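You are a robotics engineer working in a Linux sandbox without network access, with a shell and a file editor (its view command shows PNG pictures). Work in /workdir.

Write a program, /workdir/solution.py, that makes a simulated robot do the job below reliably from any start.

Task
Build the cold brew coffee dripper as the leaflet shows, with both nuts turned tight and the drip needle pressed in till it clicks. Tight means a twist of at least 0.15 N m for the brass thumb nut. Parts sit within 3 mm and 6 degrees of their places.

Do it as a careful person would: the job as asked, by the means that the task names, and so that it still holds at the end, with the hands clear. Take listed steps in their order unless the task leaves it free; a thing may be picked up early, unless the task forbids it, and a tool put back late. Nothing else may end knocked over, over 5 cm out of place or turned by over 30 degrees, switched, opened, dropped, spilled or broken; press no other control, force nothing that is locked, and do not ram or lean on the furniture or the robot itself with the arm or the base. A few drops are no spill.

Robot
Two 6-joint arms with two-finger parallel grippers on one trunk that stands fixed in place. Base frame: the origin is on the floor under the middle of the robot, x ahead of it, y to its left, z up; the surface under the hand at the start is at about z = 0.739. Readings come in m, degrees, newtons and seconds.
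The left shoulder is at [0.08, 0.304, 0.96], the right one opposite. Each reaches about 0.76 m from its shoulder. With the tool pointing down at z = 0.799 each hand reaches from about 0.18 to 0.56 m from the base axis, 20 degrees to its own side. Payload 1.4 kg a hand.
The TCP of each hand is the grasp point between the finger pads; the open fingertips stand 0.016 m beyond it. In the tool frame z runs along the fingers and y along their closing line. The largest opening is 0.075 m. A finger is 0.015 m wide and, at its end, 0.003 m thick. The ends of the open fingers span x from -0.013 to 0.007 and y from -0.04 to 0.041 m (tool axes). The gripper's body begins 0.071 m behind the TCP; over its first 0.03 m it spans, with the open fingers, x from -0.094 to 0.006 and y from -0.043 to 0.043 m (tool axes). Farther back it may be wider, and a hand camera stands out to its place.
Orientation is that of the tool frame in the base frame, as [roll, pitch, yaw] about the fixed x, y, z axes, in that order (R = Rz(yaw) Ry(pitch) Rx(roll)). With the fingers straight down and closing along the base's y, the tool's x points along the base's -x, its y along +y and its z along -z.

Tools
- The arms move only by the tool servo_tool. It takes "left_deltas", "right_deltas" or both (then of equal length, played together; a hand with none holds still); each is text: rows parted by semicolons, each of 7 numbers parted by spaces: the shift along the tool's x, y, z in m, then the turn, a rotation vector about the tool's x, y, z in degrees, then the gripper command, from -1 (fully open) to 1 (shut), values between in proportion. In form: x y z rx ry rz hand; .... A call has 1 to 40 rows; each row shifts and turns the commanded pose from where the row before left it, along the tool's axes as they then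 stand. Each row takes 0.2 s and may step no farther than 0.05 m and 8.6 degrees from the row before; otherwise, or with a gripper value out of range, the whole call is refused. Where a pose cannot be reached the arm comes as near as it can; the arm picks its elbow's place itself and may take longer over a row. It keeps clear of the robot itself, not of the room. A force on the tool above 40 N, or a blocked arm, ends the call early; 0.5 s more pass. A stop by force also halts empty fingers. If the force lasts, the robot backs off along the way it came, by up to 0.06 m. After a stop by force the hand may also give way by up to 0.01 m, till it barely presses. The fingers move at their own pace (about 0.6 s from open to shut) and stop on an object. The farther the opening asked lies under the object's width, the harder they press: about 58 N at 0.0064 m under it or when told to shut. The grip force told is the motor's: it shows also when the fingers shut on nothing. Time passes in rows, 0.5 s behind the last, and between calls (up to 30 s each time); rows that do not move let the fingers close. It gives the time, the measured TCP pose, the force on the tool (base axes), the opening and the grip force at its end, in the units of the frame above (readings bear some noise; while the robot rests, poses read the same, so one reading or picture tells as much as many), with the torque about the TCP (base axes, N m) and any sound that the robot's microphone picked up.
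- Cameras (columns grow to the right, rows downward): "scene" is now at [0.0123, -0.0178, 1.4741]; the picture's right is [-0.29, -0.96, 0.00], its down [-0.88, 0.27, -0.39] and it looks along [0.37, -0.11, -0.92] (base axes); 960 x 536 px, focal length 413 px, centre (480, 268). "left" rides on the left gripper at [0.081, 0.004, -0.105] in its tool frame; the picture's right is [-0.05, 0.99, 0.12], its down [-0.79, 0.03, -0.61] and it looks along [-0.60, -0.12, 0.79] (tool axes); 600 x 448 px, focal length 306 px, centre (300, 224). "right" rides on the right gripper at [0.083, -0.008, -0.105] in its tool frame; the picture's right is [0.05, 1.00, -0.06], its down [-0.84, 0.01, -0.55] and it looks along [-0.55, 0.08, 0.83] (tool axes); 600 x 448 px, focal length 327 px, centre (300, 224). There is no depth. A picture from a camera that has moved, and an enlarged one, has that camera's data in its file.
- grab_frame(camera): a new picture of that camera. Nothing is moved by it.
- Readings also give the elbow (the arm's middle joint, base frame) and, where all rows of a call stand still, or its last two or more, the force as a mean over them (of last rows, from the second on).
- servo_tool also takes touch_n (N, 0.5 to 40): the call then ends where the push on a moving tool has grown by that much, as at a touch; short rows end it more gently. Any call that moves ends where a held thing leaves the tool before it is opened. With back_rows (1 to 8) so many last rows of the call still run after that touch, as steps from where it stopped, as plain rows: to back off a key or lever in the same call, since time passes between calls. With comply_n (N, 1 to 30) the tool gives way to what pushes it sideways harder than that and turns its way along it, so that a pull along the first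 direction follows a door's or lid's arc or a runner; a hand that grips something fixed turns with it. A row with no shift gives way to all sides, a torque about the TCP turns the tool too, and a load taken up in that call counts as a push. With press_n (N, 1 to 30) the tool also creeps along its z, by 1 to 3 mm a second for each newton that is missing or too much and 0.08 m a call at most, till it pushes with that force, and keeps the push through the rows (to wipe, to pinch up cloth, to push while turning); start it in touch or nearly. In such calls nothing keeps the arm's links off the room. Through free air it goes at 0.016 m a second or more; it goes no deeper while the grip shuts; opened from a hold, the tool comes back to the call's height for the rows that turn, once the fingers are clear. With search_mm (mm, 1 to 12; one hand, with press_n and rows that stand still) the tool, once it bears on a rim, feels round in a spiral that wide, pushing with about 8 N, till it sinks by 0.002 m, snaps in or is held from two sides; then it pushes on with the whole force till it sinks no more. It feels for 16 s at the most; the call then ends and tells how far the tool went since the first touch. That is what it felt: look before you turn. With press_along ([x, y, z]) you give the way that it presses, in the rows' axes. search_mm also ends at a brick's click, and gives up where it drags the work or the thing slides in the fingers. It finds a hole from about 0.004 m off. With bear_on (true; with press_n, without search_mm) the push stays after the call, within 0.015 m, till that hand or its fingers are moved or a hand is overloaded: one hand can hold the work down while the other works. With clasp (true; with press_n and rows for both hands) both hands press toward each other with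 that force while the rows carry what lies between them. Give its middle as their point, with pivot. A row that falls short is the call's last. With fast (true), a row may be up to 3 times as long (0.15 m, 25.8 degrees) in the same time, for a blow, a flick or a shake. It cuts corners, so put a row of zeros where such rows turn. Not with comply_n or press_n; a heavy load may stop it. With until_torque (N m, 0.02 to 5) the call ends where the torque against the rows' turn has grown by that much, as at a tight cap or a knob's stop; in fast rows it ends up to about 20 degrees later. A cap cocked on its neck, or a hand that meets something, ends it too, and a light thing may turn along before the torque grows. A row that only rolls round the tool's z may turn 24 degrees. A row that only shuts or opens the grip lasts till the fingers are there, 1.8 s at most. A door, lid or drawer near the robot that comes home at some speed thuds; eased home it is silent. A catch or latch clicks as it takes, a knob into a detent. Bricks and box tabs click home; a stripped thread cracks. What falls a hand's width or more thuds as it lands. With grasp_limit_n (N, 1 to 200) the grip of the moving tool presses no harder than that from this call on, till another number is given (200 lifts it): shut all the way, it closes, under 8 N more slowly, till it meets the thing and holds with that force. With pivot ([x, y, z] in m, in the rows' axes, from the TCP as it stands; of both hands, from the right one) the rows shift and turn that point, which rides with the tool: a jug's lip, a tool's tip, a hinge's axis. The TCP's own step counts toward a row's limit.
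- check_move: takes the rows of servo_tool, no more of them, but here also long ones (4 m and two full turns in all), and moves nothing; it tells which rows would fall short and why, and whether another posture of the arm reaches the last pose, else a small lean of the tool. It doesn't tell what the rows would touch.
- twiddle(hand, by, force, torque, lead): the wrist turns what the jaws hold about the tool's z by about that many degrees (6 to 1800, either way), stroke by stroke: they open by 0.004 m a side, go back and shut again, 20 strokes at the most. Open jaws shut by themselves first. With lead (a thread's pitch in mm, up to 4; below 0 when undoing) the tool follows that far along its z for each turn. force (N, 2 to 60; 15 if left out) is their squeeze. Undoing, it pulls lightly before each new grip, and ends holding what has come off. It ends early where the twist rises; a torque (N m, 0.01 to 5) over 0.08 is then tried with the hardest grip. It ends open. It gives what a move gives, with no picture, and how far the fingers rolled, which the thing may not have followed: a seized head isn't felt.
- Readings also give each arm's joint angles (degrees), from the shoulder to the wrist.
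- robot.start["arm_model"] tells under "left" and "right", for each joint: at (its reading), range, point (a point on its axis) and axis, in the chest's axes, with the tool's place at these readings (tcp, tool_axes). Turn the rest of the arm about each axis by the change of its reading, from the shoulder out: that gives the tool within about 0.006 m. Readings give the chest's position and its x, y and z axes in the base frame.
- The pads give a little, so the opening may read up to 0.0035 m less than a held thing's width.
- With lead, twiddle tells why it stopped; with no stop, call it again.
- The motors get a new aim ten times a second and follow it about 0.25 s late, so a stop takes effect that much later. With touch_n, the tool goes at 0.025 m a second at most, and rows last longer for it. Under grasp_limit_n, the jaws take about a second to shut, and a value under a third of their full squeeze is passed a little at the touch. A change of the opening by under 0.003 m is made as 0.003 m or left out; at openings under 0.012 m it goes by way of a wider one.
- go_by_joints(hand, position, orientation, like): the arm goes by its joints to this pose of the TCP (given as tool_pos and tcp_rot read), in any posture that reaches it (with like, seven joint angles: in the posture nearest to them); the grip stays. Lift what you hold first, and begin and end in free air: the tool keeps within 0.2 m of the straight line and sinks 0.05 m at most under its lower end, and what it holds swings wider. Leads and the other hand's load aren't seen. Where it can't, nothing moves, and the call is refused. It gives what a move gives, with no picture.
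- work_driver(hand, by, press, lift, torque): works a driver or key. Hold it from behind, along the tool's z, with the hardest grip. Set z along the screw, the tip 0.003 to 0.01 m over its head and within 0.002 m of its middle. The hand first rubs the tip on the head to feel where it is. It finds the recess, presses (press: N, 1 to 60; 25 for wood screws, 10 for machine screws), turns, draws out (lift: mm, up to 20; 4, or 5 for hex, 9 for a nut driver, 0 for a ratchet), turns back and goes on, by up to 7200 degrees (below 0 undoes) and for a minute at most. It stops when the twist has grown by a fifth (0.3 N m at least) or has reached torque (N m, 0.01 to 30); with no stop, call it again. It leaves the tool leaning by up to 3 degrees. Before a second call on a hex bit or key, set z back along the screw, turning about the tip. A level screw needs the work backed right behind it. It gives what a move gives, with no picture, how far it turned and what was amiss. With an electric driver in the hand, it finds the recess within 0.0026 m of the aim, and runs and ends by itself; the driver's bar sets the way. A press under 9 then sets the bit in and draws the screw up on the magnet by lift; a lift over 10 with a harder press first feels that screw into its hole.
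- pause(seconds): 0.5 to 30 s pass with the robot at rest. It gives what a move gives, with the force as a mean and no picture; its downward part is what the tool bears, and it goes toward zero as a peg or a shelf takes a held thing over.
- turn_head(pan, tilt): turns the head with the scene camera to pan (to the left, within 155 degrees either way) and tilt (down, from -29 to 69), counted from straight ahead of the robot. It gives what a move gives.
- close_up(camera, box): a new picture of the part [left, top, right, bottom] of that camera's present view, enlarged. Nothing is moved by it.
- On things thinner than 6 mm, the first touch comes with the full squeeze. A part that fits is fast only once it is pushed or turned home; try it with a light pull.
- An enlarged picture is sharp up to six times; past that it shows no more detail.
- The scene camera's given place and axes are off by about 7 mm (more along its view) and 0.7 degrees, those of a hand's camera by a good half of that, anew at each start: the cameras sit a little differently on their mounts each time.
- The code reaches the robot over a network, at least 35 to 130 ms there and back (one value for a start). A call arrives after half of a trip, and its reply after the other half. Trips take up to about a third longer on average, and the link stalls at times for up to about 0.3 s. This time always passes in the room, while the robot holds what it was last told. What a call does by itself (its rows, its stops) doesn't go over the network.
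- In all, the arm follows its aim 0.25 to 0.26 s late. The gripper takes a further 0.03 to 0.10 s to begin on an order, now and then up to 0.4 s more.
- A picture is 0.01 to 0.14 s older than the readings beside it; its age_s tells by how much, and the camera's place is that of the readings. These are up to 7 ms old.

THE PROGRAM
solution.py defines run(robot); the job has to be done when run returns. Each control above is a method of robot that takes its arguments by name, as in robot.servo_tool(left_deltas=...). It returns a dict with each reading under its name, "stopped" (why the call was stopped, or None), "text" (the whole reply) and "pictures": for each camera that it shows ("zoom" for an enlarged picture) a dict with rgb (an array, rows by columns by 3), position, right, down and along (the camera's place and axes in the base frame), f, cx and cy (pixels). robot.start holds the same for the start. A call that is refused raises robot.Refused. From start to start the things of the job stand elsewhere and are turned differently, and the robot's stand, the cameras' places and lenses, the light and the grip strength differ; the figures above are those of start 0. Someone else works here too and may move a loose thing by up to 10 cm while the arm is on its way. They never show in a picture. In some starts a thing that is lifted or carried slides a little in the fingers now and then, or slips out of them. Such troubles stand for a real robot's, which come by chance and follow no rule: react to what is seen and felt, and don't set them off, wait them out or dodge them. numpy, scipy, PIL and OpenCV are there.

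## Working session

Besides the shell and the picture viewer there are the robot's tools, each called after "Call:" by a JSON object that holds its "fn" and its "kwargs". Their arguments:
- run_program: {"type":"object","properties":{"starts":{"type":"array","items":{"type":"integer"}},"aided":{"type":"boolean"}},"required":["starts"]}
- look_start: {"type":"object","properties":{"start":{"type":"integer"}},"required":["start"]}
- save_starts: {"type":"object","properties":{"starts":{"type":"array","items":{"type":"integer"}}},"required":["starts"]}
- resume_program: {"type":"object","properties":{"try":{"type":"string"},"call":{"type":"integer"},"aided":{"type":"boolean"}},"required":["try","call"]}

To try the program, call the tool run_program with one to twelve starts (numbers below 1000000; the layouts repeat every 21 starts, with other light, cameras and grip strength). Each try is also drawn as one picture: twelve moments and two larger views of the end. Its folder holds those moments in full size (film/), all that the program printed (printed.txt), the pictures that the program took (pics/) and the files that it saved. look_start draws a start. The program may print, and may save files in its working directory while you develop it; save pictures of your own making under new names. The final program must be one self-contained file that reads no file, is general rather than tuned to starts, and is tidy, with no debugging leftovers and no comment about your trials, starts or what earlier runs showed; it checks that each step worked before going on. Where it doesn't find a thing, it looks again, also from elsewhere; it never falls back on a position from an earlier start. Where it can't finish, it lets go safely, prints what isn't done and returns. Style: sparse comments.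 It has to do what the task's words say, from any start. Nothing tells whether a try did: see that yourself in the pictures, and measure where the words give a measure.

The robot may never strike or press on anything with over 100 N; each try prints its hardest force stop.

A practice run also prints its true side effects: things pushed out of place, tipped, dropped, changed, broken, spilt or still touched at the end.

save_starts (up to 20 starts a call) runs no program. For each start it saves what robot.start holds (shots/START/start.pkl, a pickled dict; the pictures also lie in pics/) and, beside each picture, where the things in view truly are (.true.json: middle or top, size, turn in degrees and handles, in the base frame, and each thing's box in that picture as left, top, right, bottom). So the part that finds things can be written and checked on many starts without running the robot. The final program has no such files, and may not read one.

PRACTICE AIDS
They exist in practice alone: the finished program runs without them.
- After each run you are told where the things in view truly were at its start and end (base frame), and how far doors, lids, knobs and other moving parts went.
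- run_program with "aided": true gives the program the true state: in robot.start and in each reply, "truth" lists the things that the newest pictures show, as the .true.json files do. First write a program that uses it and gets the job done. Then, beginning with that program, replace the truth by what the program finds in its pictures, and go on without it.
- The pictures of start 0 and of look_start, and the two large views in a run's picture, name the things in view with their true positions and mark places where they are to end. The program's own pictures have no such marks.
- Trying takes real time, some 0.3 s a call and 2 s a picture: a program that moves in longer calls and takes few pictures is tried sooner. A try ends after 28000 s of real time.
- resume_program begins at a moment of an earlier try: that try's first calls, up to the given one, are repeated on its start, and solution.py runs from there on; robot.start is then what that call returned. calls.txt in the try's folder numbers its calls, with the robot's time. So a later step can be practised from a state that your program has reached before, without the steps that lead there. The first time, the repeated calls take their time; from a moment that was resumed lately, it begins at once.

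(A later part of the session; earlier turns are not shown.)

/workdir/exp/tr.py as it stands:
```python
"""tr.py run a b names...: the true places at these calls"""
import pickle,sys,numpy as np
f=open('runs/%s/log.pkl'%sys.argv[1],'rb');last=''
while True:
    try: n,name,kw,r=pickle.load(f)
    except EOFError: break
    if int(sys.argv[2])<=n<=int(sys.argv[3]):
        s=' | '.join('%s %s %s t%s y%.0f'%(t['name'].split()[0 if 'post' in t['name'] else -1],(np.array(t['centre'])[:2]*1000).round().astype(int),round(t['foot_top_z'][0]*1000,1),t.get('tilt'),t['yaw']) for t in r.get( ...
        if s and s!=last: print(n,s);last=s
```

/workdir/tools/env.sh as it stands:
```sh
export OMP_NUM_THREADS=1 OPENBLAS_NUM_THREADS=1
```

View /workdir/pics/m.png

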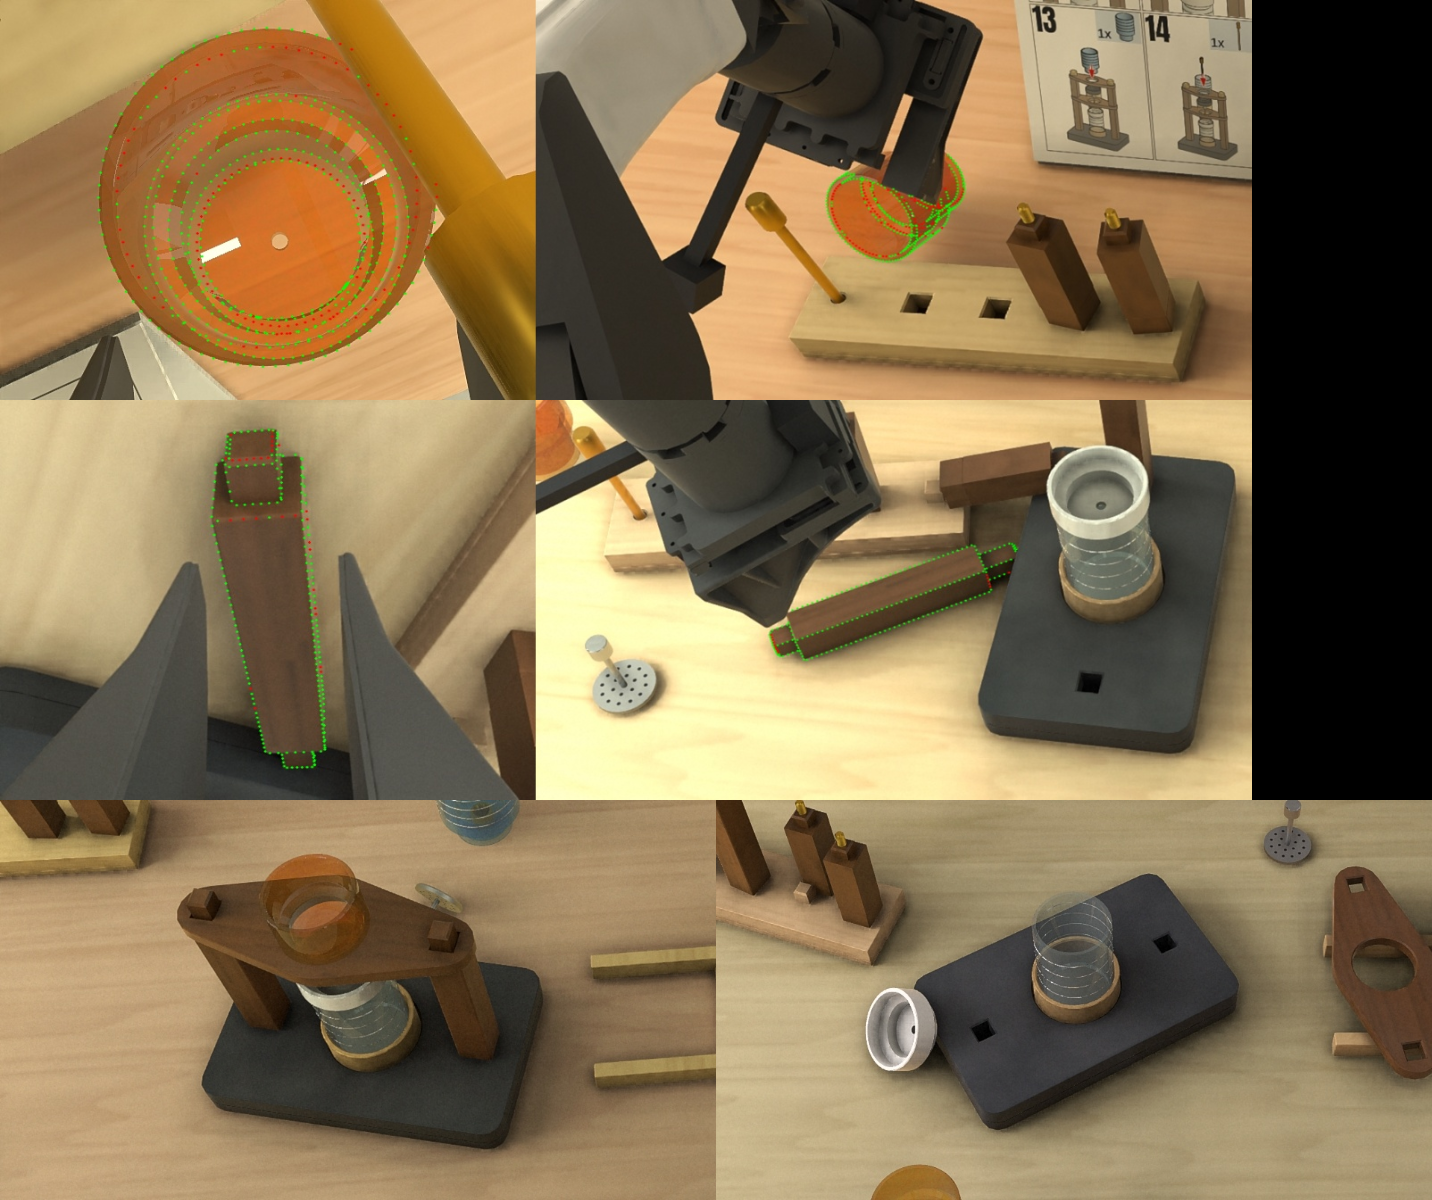

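```bash
cd /workdir && . tools/env.sh; cat > tools/l.sh <<'EOF'
#!/bin/sh
# l.sh run a b: the log between two calls
awk -F/ -v a=$2 -v b=$3 '$1>=a && $1<=b' runs/$1/say.txt | grep -v -e review -e truth -e sway -e checkpoint| cut -c1-${4:-180}
EOF
chmod +x tools/l.sh; tools/l.sh 051_start465 355 560 | grep -v "sight.*,"; python exp/tr.py 051_start465 350 580 filter; tools/l.sh 051_start469 114 146 | grep -v sight;  python exp/tr.py 051_start469 110 130 funnel; tools/l.sh 051_start476 63 86;python exp/tr.py 051_start476 50 130 coffee
```

```text
355/494/747 SETBACK forced drop filter [0.54 0.27 0.89] 0
357/495/748 SETBACK Stopped('dropped')
368/502/760 find filter 0.69 (0.82 0.26 0.16) [537. 260.] lying 0.61 (0.84 0.21 0.19) [537. 260.] lying 0.52 (0.55 0.38 0.17) [542. 256.] lying 0.06 (0.42 0.12 0.00) [542. 256.] ly
370/508/765 find filter 0.32 (0.36 0.24 0.70) [581.  74.] lying 0.30 (0.00 0.56 0.67) [ 613. -102.] lying 0.30 (0.00 0.50 0.67) [812. -68.] lying 0.23 (0.00 0.56 0.67) [ 613. -102.
372/512/769 find filter 1.01 (0.96 0.41 0.61) [ 690. -149.] lying 0.91 (0.96 0.32 0.59) [ 690. -149.] lying 0.78 (0.62 0.35 0.59) [ 852. -294.] 0.32 (0.00 0.59 0.84) [ 836. -294.] 
377/524/780 plan filter inf
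377/524/797 plan filter 23.4 right [17. 73. 43. 28. -23. -51.] lean 41.7 40.1 [0.24 0.94 -0.26 0.29 0.05 0.76]
379/547/812     sight#103 filter 0.13 0.10 0.16 0.24/129 z2 25 d [7.86 -1.25 41.45]
379/547/812 SETBACK Astray('the filter is no longer where it was')
390/556/826 find filter 0.67 (0.81 0.26 0.16) [537. 260.] lying 0.61 (0.84 0.21 0.19) [537. 260.] lying 0.55 (0.65 0.29 0.16) [542. 256.] lying 0.45 (0.52 0.59 0.11) [542. 256.] ly
392/562/833 find filter 0.65 (0.43 0.65 0.63) [517. -26.] lying 0.47 (0.35 0.44 0.49) [509.  -2.] lying 0.42 (0.68 0.29 0.02) [517. -26.] lying 0.37 (0.55 0.21 0.14) [513. -14.] ly
394/566/838 find filter 0.32 (0.00 0.53 0.84) [ 672. -294.] lying 0.32 (0.00 0.65 0.72) [ 683. -283.] lying 0.31 (0.00 0.65 0.67) [ 691. -295.] lying 0.30 (0.00 0.41 0.86) [ 608. -
396/573/844 find filter 0.64 (0.43 1.00 0.64) [ 821. -384.] lying 0.58 (0.33 1.00 0.58) [ 821. -384.] lying 0.57 (0.46 1.00 0.30) [ 798. -368.] lying 0.56 (0.38 1.00 0.60) [ 865. -
398/577/849 find filter 0.71 (0.63 1.00 0.28) [759. 835.] lying 0.65 (0.66 1.00 0.24) [759. 835.] lying 0.57 (0.43 0.29 0.53) [652. 850.] 0.52 (0.28 0.50 0.79) [663. 861.] lying
401/586/858 find filter 0.73 (0.60 0.29 0.50) [760. 850.] 0.65 (0.57 0.21 0.54) [748. 850.] 0.62 (0.29 0.76 0.68) [776. 850.] 0.59 (0.41 0.26 0.81) [765. 864.] lying
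403/590/862 find filter 0.83 (0.64 0.68 0.50) [ 808. -387.] lying 0.77 (0.62 0.68 0.42) [ 800. -388.] lying 0.74 (0.65 0.68 0.44) [ 808. -387.] lying 0.73 (0.61 0.71 0.34) [ 866. -
405/595/867 find filter 0.80 (0.72 1.00 0.25) [535. 265.] lying 0.78 (0.72 1.00 0.21) [530. 247.] lying 0.74 (0.72 1.00 0.26) [530. 247.] lying 0.73 (0.72 1.00 0.24) [535. 265.] ly
407/599/872 find filter 0.79 (0.58 1.00 0.77) [ 796. -360.] lying 0.66 (0.40 1.00 0.62) [ 796. -360.] lying 0.39 (0.71 0.09 0.26) [ 361. -224.] lying 0.27 (0.62 0.09 0.02) [ 361. -
408/605/877 find filter 0.67 (0.81 0.26 0.16) [537. 260.] lying 0.59 (0.83 0.21 0.19) [537. 260.] lying 0.53 (0.71 0.24 0.27) [535. 260.] lying 0.22 (0.26 0.53 0.00) [550. 268.] ly
409/605/878 SETBACK Astray("the filter isn't to be seen")
419/609/886 find filter 0.70 (0.82 0.29 0.15) [537. 260.] lying 0.62 (0.83 0.26 0.16) [537. 260.] lying 0.42 (0.40 0.56 0.14) [545. 250.] lying 0.31 (0.41 0.59 0.04) [545. 250.] ly
421/615/892 find filter 0.76 (0.42 1.00 0.91) [860. 810.] 0.76 (0.45 1.00 0.82) [857. 805.] lying 0.73 (0.49 1.00 0.88) [857. 805.] lying 0.70 (0.40 1.00 0.71) [865. 785.] lying
423/619/896 find filter 1.01 (0.78 1.00 0.55) [539. 261.] lying 0.93 (0.78 1.00 0.55) [539. 261.] lying 0.77 (0.43 1.00 0.91) [860. 726.] 0.73 (0.43 0.68 0.70) [853. 741.] lying
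429/631/907 plan filter inf
429/631/918 plan filter inf
429/631/918 plan filter inf
429/631/918 plan filter inf
429/631/937 drag filter 23
432/668/960     sight#116 filter 0.71 0.67 0.65/191 0.87/99 z2 3 d [-0.21 1.17 0.1 ]
442/681/979 find filter 0.85 (0.82 0.44 0.22) [534. 236.] lying 0.78 (0.82 0.41 0.26) [534. 236.] lying 0.77 (0.81 0.41 0.26) [530. 248.] lying 0.67 (0.68 0.47 0.11) [530. 248.] ly
444/686/984 find filter 0.84 (0.51 1.00 0.76) [860. 822.] 0.83 (0.53 1.00 0.90) [877. 812.] lying 0.80 (0.47 1.00 0.90) [860. 798.] 0.80 (0.50 1.00 0.82) [842. 829.] lying
446/691/988 find filter 0.74 (0.44 1.00 0.68) [ 839. -373.] lying 0.71 (0.54 1.00 0.56) [ 839. -373.] lying 0.70 (0.58 1.00 0.37) [ 166. -428.] lying 0.65 (0.61 1.00 0.38) [ 166. -
448/695/993 find filter 0.79 (0.48 1.00 0.70) [ 793. -390.] lying 0.73 (0.42 0.91 0.77) [ 828. -376.] lying 0.70 (0.47 0.94 0.75) [ 828. -376.] lying 0.70 (0.39 0.91 0.81) [ 839. -
450/699/998 find filter 0.59 (0.82 0.24 0.16) [ 445. -186.] lying 0.41 (0.98 0.29 0.29) [ 439. -187.] lying 0.15 (0.00 0.35 0.49) [ 600. -296.] lying 0.08 (0.00 0.35 0.49) [ 600. -
453/709/1007 find filter 0.71 (0.52 1.00 0.41) [728. 850.] 0.66 (0.36 1.00 0.63) [764. 850.] 0.61 (0.36 1.00 0.51) [744. 850.] 0.26 (0.00 0.35 0.69) [832. -72.] lying
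455/713/1012 find filter 0.40 (0.21 0.85 0.46) [240.  90.] 0.32 (0.00 0.53 0.79) [275. 140.] lying 0.32 (0.00 0.65 0.80) [240.  98.] lying 0.32 (0.00 0.62 0.79) [248. 118.] lying
457/718/1016 find filter
459/722/1021 find filter 0.32 (0.00 0.68 0.70) [763.  15.] lying 0.32 (0.00 0.79 0.70) [819.  27.] lying 0.32 (0.00 0.68 0.69) [738.  11.] lying 0.30 (0.00 0.76 0.66) [775.  19.] l
460/727/1026 find filter 0.85 (0.82 0.44 0.22) [534. 236.] lying 0.77 (0.81 0.41 0.26) [534. 236.] lying 0.60 (0.66 0.21 0.35) [529. 240.] lying 0.56 (0.70 0.21 0.35) [529. 240.] l
460/727/1026 SETBACK Astray("the filter isn't to be seen")
470/731/1036 find filter 0.88 (0.86 0.44 0.22) [534. 236.] lying 0.82 (0.87 0.41 0.25) [534. 236.] lying 0.82 (0.87 0.41 0.25) [530. 248.] lying 0.82 (0.86 0.41 0.25) [542. 248.] l
472/738/1041 find filter 0.77 (0.43 1.00 0.92) [860. 726.] 0.75 (0.41 1.00 0.93) [860. 750.] 0.75 (0.44 1.00 0.89) [869. 730.] lying 0.73 (0.42 1.00 0.86) [869. 754.] lying
474/742/1045 find filter 0.34 (0.00 0.44 0.86) [ 496. -182.] 0.31 (0.00 0.62 0.67) [605. -78.] lying 0.28 (0.00 0.62 0.62) [ 685. -290.] lying 0.26 (0.00 0.29 0.83) [ 500. -162.]
476/747/1049 find filter
478/751/1054 find filter 0.90 (0.64 0.44 0.71) [847. 788.] lying 0.89 (0.63 0.44 0.79) [852. 796.] lying 0.88 (0.60 0.65 0.78) [846. 784.] lying 0.85 (0.64 0.68 0.77) [846. 784.] l
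481/759/1060     sight#126 lid 0.87 0.90/263 z2 0 d [0.05 0.34 -0.02]
481/759/1060 find filter 0.69 (0.48 1.00 0.49) [ 849. -382.] lying 0.63 (0.49 1.00 0.49) [ 849. -382.] lying 0.51 (0.36 1.00 0.39) [ 816. -383.] lying 0.36 (0.35 1.00 0.24) [ 816. 
483/763/1064 find filter 0.83 (0.99 1.00 0.36) [800.  90.] lying 0.77 (0.99 1.00 0.34) [800.  90.] lying 0.38 (0.04 0.94 0.73) [860. 138.] 0.35 (0.02 1.00 0.69) [848. 126.]
485/767/1067 find filter
486/772/1072 find filter 0.88 (0.86 0.44 0.22) [534. 236.] lying 0.82 (0.87 0.41 0.25) [534. 236.] lying 0.82 (0.86 0.41 0.25) [542. 248.] lying 0.82 (0.87 0.41 0.25) [530. 248.] l
487/772/1073 plan filter inf
487/772/1084 plan filter inf
487/772/1084 plan filter inf
487/772/1084 plan filter inf
487/772/1100 drag filter 10
490/807/1120     sight#129 filter 0.73 0.70 0.72/227 0.82/83 z2 1 d [0.32 0.69 0.36]
500/826/1152 find filter 1.07 (0.83 0.65 0.62) [511. 179.] lying 1.07 (0.83 0.65 0.60) [515. 185.] lying 0.99 (0.80 0.65 0.64) [520. 191.] lying 0.98 (0.82 0.65 0.57) [511. 179.] l
500/826/1152 plan filter inf
500/826/1163 plan filter inf
500/826/1163 plan filter inf
500/826/1163 plan filter inf
500/826/1180 drag filter 9
503/865/1207     sight#130 filter 0.65 0.62 0.59 0.68/226 0.00/0 z2 0 d [0.05 0.12 -0.12]
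513/880/1224 find filter 0.85 (0.80 0.62 0.22) [519. 199.] lying 0.79 (0.80 0.62 0.24) [519. 199.] lying 0.79 (0.79 0.62 0.26) [510. 201.] lying 0.47 (0.47 0.68 0.11) [500. 192.] l
515/887/1231 find filter 0.81 (0.74 0.26 0.61) [556. 274.] 0.51 (0.47 0.38 0.42) [568. 278.] 0.32 (0.00 0.56 0.71) [ 520. -216.] lying 0.32 (0.00 0.56 0.69) [ 516. -204.] lying
517/892/1235 find filter 0.80 (0.56 1.00 0.57) [ 879. -347.] lying 0.76 (0.45 1.00 0.65) [ 860. -366.] 0.72 (0.46 1.00 0.59) [ 867. -349.] lying 0.65 (0.38 0.41 0.72) [ 209. -438.]
519/896/1238 find filter
521/899/1242 find filter 0.80 (0.50 1.00 0.76) [ 838. -366.] lying 0.76 (0.52 1.00 0.88) [ 838. -366.] lying 0.72 (0.97 0.26 0.38) [790. -95.] lying 0.72 (0.99 0.29 0.36) [790. -95
524/906/1247 find filter
526/910/1254 find filter 0.68 (0.55 0.68 0.51) [875. 121.] lying 0.68 (0.51 0.79 0.44) [875. 121.] lying 0.63 (0.39 1.00 0.55) [ 844. -382.] lying 0.56 (0.40 1.00 0.55) [ 844. -382
528/916/1260 find filter 0.79 (0.70 1.00 0.30) [517. 198.] lying 0.72 (0.70 1.00 0.29) [517. 198.] lying 0.66 (0.76 0.53 0.43) [760. 856.] lying 0.59 (0.46 0.44 0.80) [748. 832.] l
530/920/1265 find filter 0.95 (0.81 0.65 0.53) [830. 863.] lying 0.79 (0.57 0.65 0.55) [830. 863.] lying 0.78 (0.51 0.65 0.57) [688. 850.] 0.75 (0.48 0.79 0.58) [708. 850.]
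531/926/1270 find filter 0.85 (0.80 0.62 0.22) [519. 199.] lying 0.84 (0.80 0.62 0.22) [522. 193.] lying 0.79 (0.80 0.62 0.26) [522. 193.] lying 0.79 (0.79 0.62 0.26) [510. 201.] l
531/926/1270 SETBACK Astray("the filter isn't to be seen")
541/930/1280 find filter 0.83 (0.78 0.62 0.23) [522. 193.] lying 0.83 (0.78 0.62 0.23) [519. 199.] lying 0.77 (0.78 0.62 0.25) [519. 199.] lying 0.77 (0.78 0.62 0.24) [522. 193.] l
543/937/1288 find filter 0.79 (0.55 0.38 0.84) [847. 796.] lying 0.76 (0.46 1.00 0.88) [863. 664.] lying 0.74 (0.58 0.38 0.84) [847. 796.] lying 0.71 (0.41 0.56 0.86) [849. 794.] l
545/943/1293 find filter 0.84 (0.79 0.44 0.43) [ 260. -344.] lying 0.74 (1.00 0.29 0.58) [ 260. -359.] lying 0.73 (0.92 0.21 0.42) [ 260. -344.] lying 0.67 (1.00 0.29 0.58) [ 260. 
547/948/1297 find filter
549/951/1301 find filter 0.94 (0.61 0.79 0.74) [860. 746.] 0.85 (0.57 0.47 0.75) [840. 816.] lying 0.85 (0.57 0.47 0.75) [848. 828.] lying 0.82 (0.62 0.35 0.70) [846. 828.] lying
552/961/1309 find filter 0.35 (0.00 0.65 0.76) [356. 826.] 0.32 (0.00 0.76 0.77) [352. 780.] lying 0.32 (0.00 0.79 0.77) [350. 780.] lying 0.32 (0.00 0.88 0.69) [278. 636.] lying
554/965/1314 find filter 1.02 (0.75 0.68 0.66) [760. 860.] lying 0.93 (0.73 0.65 0.53) [755. 845.] lying 0.82 (0.75 0.65 0.39) [760. 860.] lying 0.78 (0.75 0.65 0.33) [755. 845.] l
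560/979/1325 plan filter inf
560/979/1338 plan filter inf
560/979/1338 plan filter inf
560/979/1338 plan filter inf
560/979/1351 drag filter 1
560/979/1351 SETBACK Setback('the filter is out of reach')
350 filter [582 275] 740.0 t0 y-39
352 filter [583 276] 740.0 t1 y-39
353 filter [582 274] 754.0 t1 y-39
354 filter [519 249] 723.0 t105 y-74
433 filter [511 235] 723.0 t105 y-79
434 filter [510 235] 723.0 t105 y-79
491 filter [501 202] 723.0 t105 y54
492 filter [501 201] 723.0 t105 y54
504 filter [499 209] 726.0 t105 y62
114/203/277 SETBACK forced drop funnel [0.47 0.12 0.87] 0
116/204/279 SETBACK Stopped('dropped')
127/212/292 find funnel 0.85 (0.51 0.52 0.76) [472. 138.] 0.85 (0.53 0.77 0.66) [460. 150.] 0.85 (0.51 0.65 0.89) [488. 146.] 0.84 (0.51 0.73 0.91) [476. 158.]
129/217/296 find funnel 0.93 (0.60 0.58 0.94) [476. 154.] 0.87 (0.53 0.74 0.73) [464. 166.] 0.73 (0.44 0.47 0.63) [460. 146.] 0.61 (0.77 0.23 0.29) [548. 298.]
131/221/300 find funnel 0.93 (0.59 1.00 0.79) [ 860. -594.] 0.93 (0.59 0.59 0.94) [468. 158.] 0.92 (0.59 0.59 0.94) [484. 150.] 0.61 (0.27 0.59 0.80) [ 176. -606.]
133/225/304 find funnel 0.83 (0.49 1.00 0.72) [ 812. -594.] 0.81 (0.49 1.00 0.66) [ 832. -594.] 0.76 (0.42 0.59 0.70) [ 744. -594.] 0.75 (0.41 0.95 0.72) [ 764. -594.]
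135/229/308 find funnel 0.94 (0.63 0.43 0.76) [476. 138.] 0.94 (0.64 0.74 0.63) [468. 154.] 0.90 (0.57 0.54 0.92) [488. 154.] 0.82 (0.49 0.69 0.87) [480. 170.]
138/236/314 find funnel 0.68 (0.86 0.27 0.49) [ 612. -234.] 0.40 (0.96 0.15 0.40) [ 588. -538.] 0.24 (0.00 0.30 0.66) [ 632. -594.] 0.12 (0.00 0.10 0.66) [ 620. -550.]
140/239/318 find funnel 0.91 (0.87 0.79 0.59) [476. 230.] 0.79 (0.59 0.78 0.52) [468. 210.] 0.18 (0.00 0.16 0.86) [572. 342.] 0.12 (0.00 0.07 0.79) [580. 358.]
142/243/322 find funnel 0.79 (0.45 0.62 0.69) [520. 646.] 0.65 (0.30 1.00 0.76) [824. 650.] 0.65 (0.31 0.96 0.68) [792. 650.] 0.61 (0.26 1.00 0.81) [852. 650.]
144/247/326 find funnel 0.80 (0.48 0.42 0.87) [496. 158.] 0.27 (0.00 0.32 0.74) [ 808. -522.] 0.26 (0.00 0.30 0.74) [ 828. -530.] 0.25 (0.00 0.28 0.73) [ 848. -538.]
145/252/330 find funnel 0.85 (0.51 0.65 0.89) [488. 146.] 0.85 (0.51 0.73 0.91) [476. 158.] 0.85 (0.53 0.77 0.66) [460. 150.] 0.84 (0.51 0.52 0.76) [472. 138.]
145/252/330 SETBACK Astray("the funnel isn't to be seen")
110 funnel [407 217] 741.0 t0 y175
111 funnel [408 218] 741.0 t1 y176
112 funnel [408 219] 757.0 t1 y175
113 funnel [470 155] 728.0 t49 y-177
63/124/166 SETBACK forced drop beaker [0.71 0.35 0.92] 0
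65/125/167 SETBACK Stopped('dropped')
76/132/183 find beaker 0.84 (0.53 0.46 0.89) [736. 386.] lying 0.76 (0.52 0.46 0.89) [736. 386.] lying 0.67 (0.36 0.50 0.75) [679. 424.] lying 0.61 (0.37 0.50 0.75) [679. 424.] lyi
78/139/189     sight#16 long,long,short,short,needle,filter,funnel,dish 0.86 0.81/2029 z2 8 d [0.04 0.33 -0.45]
78/139/192 find beaker 0.83 (0.52 0.57 0.94) [729. 386.] lying 0.77 (0.53 0.57 0.94) [729. 386.] lying 0.67 (0.37 0.43 0.78) [688. 437.] lying 0.67 (0.36 0.51 0.70) [704. 437.] lyi
80/145/200     sight#17 base,shelf,shelf,short,cup,dish,lid,nut 0.86 0.85/1899 z2 7 d [-0. -0.2 -0.45]
80/145/206 find beaker 0.87 (0.63 1.00 0.87) [ 866. -616.] lying 0.85 (0.53 1.00 0.70) [ 854. -511.] lying 0.83 (0.52 1.00 0.68) [ 849. -495.] lying 0.83 (0.51 1.00 0.79) [ 866. -6
84/158/215     sight#18 shelf,shelf,long,long,cup,short,short,needle 0.86 0.86/1063 z2 6 d [0.38 -0.62 0.43]
85/162/218 plan beaker inf
85/162/219 plan beaker inf
85/162/233 plan beaker inf
85/162/257 drag beaker 1
85/162/257 SETBACK Setback('the beaker is out of reach')
50 beaker [771 388] 737.0 t0 y-89
60 beaker [772 389] 737.0 t0 y-89
61 beaker [768 388] 747.0 t1 y-88
62 beaker [695 413] 727.0 t89 y-125
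63 beaker [696 412] 727.0 t90 y-126
```

```bash
cd /workdir && . tools/env.sh && cat src/a_geom.py | sed -n 10,111p; sed -n 1,92p src/d_fit.py; cat exp/det2.py
```

```text
UP = np.array([0.0, 0.0, 1.0])
DEG = np.pi / 180
MM = 0.001


# ---------------------------------------------------------------- geometry

def unit(v):
    return v / (np.linalg.norm(v, axis=-1, keepdims=True) + 1e-12)


def norm(v):
    return float(np.linalg.norm(v))


def rot(vec):
    return cv2.Rodrigues(np.asarray(vec, float))[0]


def rotvec(R):
    w = np.array([R[2, 1] - R[1, 2], R[0, 2] - R[2, 0], R[1, 0] - R[0, 1]]) / 2
    sin, cos = norm(w), (np.trace(R) - 1) / 2
    if cos < -0.99:
        return cv2.Rodrigues(np.ascontiguousarray(R))[0].ravel()
    return w * (np.arctan2(sin, cos) / sin if sin > 1e-9 else 1.0)


def about(k, a):
    i, j = (k + 1) % 3, (k + 2) % 3
    R = np.zeros(np.shape(a) + (3, 3))
    R[..., k, k], R[..., i, i], R[..., j, i] = 1, np.cos(a), np.sin(a)
    R[..., j, j], R[..., i, j] = R[..., i, i], -R[..., j, i]
    return R


rx, ry, rz = (partial(about, k) for k in range(3))


def frame(p=(0, 0, 0), R=np.eye(3)):
    p = np.asarray(p, float)
    T = np.zeros((p.shape[:-1] or R.shape[:-2]) + (4, 4))
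    T[..., :3, :3], T[..., :3, 3], T[..., 3, 3] = R, p, 1
    return T


def inv(T):
    return frame(-T[:3, :3].T @ T[:3, 3], T[:3, :3].T)


def apply(T, P):
    return np.asarray(P, float) @ T[:3, :3].T + T[:3, 3]


def shifted(T, d):
    return frame(T[..., :3, 3] + d, T[..., :3, :3])


def raised(T, h):
    return shifted(T, UP * h)


def swung(T, R, pivot):
    return frame(pivot, R) @ shifted(T, -pivot)


def blend(A, B, t):
    turn = rotvec(A[:3, :3].T @ B[:3, :3])
    return frame(A[:3, 3] + t * (B[:3, 3] - A[:3, 3]), A[:3, :3] @ rot(t * turn))


def gap_between(A, B):
    return norm(A[:3, 3] - B[:3, 3]), norm(rotvec(A[:3, :3].T @ B[:3, :3]))


def wrap(a, period=2 * np.pi):
    return (a + period / 2) % period - period / 2


def yaw_of(T):
    return float(np.arctan2(T[1, 0], T[0, 0]))


def tilt_of(T):
    return float(np.arccos(np.clip(T[2, 2], -1, 1)))


def heading(a):
    return np.array([np.cos(a), np.sin(a), 0.0])


def twist(v):
    return frame(v[:3], rot(v[3:6]))


def scaled(s):
    return np.diag([s, s, s, 1.0])


def note(*a):  # DEV
    import dev  # DEV
    dev.note(*a)  # DEV
from c_body import *


# ---------------------------------------------------------------- fitting shapes to pictures

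OPPONENT = np.array([[0.3, 0.5, 0.2], [0.9, -0.9, 0.0], [0.35, 0.35, -0.7]], np.float32)


def sample(image, uv):
    uv = uv.astype(np.float32)
    return cv2.remap(image, uv[..., 0], uv[..., 1], cv2.INTER_LINEAR, borderMode=cv2.BORDER_REPLICATE)


def edge_strength(slope, light):
    contrast = (slope / (0.8 + 0.012 * light)) ** 2
    return contrast / (1 + contrast)


class Picture:
    def __init__(self, data, camera=None):
        self.camera = camera
        self.rgb = np.asarray(data['rgb'], np.uint8)
        self.f = float(data['f'])
        self.centre = np.array([data['cx'], data['cy']]) - 0.5
        self.size = np.array(self.rgb.shape[1::-1])
        U, _, V = np.linalg.svd(np.c_[data['right'], data['down'], data['along']])
        self.told = frame(data['position'], U @ V)

    def project(self, P):
        return self.centre + self.f * P[..., :2] / np.maximum(P[..., 2:], 1e-4)

    def ray(self, uv):
        xy = (np.asarray(uv, float) - self.centre) / self.f
        return np.concatenate([xy, np.ones(xy.shape[:-1] + (1,))], -1)

    def shows(self, P, border=3):
        uv = self.project(P)
        return (P[..., 2] > 0.01) & np.all((uv > border) & (uv < self.size - 1 - border), -1)

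    @cached_property
    def tones(self):
        return cv2.GaussianBlur(cv2.transform(self.rgb.astype(np.float32), OPPONENT), (0, 0), 0.6)

    @cached_property
    def hues(self):
        """Logarithms of brightness, redness and blueness at half size."""
        small = cv2.pyrDown(self.rgb).astype(np.float32)
        return cv2.transform(np.log(small + 8), np.array([[1 / 3, 1 / 3, 1 / 3], [1, -1, 0], [0, -1, 1]]))

    @cached_property
    def pyramid(self):
        """Edge strength in eight directions, max-pooled to five resolutions."""
        gx = cv2.Sobel(self.tones, -1, 1, 0, scale=0.125)
        gy = cv2.Sobel(self.tones, -1, 0, 1, scale=0.125)
        add = np.ones((1, 3))
        a = cv2.GaussianBlur(cv2.transform(gx * gx - gy * gy, add), (0, 0), 1.0)
        b = cv2.GaussianBlur(cv2.transform(2 * gx * gy, add), (0, 0), 1.0)
        power, angle = cv2.cartToPolar(a, b)
        crest = power / (cv2.dilate(power, np.ones((3, 3))) + 1e-6)
        strength = edge_strength(0.7 * np.sqrt(power), cv2.blur(self.tones[..., 0], (7, 7))) * crest
        layers, levels = [], []
        for k in range(8):
            off = np.abs(np.abs(angle - np.float32(k * np.pi / 4)) - np.float32(np.pi))
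            layers.append((255 * strength * np.clip((off - 2.1) / 0.5, 0, 1)).astype(np.uint8))
        for _ in range(5):
            levels.append(np.array([cv2.GaussianBlur(m, (3, 3), 0.7) for m in layers]))
            layers = [cv2.dilate(m, np.ones((3, 3)))[::2, ::2] for m in layers]
        return levels

    def strength(self, uv, normal, level):
        """Edge strength, from 0 to 1, across the normals at these pixels."""
        maps = self.pyramid[level]
        way = np.round(np.arctan2(normal[..., 1], normal[..., 0]) * 8 / np.pi).astype(int) % 8
        cell = (uv / 2 ** level + 0.5).astype(np.int32)
        u, v = np.clip(cell[..., 0], 0, maps.shape[2] - 1), np.clip(cell[..., 1], 0, maps.shape[1] - 1)
        return maps[way, v, u] * np.float32(1 / 255)

    def crossings(self, uv, normal, reach):
        """Offsets and strengths of the edges that cross each normal."""
        steps = np.arange(-reach - 2, reach + 3)
        line = uv[:, None] + steps[:, None] * normal[:, None]
        along = normal[:, None, ::-1] * (1, -1)
        tones = sum(sample(self.tones, line + k * along) for k in (-3, -1.5, 0, 1.5, 3)) / 5
        slope = np.linalg.norm(tones[:, 2:] - tones[:, :-2], axis=2) / 2
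        left, mid, right = slope[:, :-2], slope[:, 1:-1], slope[:, 2:]
        peak = (mid > left) & (mid >= right)
        fine = np.where(peak, 0.5 * (right - left) / (np.abs(2 * mid - left - right) + 1e-6), 0)
        return steps[2:-2] + fine, edge_strength(mid, tones[:, 2:-2, 0]) * peak


def stitch(whole, tiles):
    """One picture out of enlarged parts of the whole view, with that view's exposure."""
"""The first search of the mosaic, on all runs that have one, against the true layouts."""
import sys; sys.path[:0]=['/workdir/exp','/workdir/tools']
import det
from replay import *
from col import K,L
def one(d):
    st=int(d.split('start')[1]);dev.OUT=open('/tmp/det_%d.txt'%st,'w')
    if st<200: w,p=det.survey(d,False)
    else:
        R=Replay(d,0,11);R.start=R.get(0);job=Builder(R);w=job.world
        try: job.survey()
        except End: pass
    T=[t for t in L[st%21] if t['name'] in K];E=[]
    for t in T: E.append(min([x.middle-t['centre'] for x in w.all(K[t['name']]) if not x.lost],key=norm,default=np.full(3,np.nan)))
    E=(np.array(E)-np.nanmedian(E,0))*1000
    return '%d lost %s off %s'%(st,[t.kind for t in w.things if t.lost],['%s %s'%(K[t['name']],e.round()) for t,e in zip(T,E) if norm(e[:2])>22 or abs(e[2])>8])
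if __name__=='__main__':
    from multiprocessing import Pool
    ds=sys.argv[1:] or sorted(glob.glob('runs/01[012]_start1*')+[f[:-8] for f in glob.glob('runs/0[3-9]?_start[2-9]??/log.pkl')])
    with Pool(2) as P: print(*P.map(one,ds,1),sep='; ')
```

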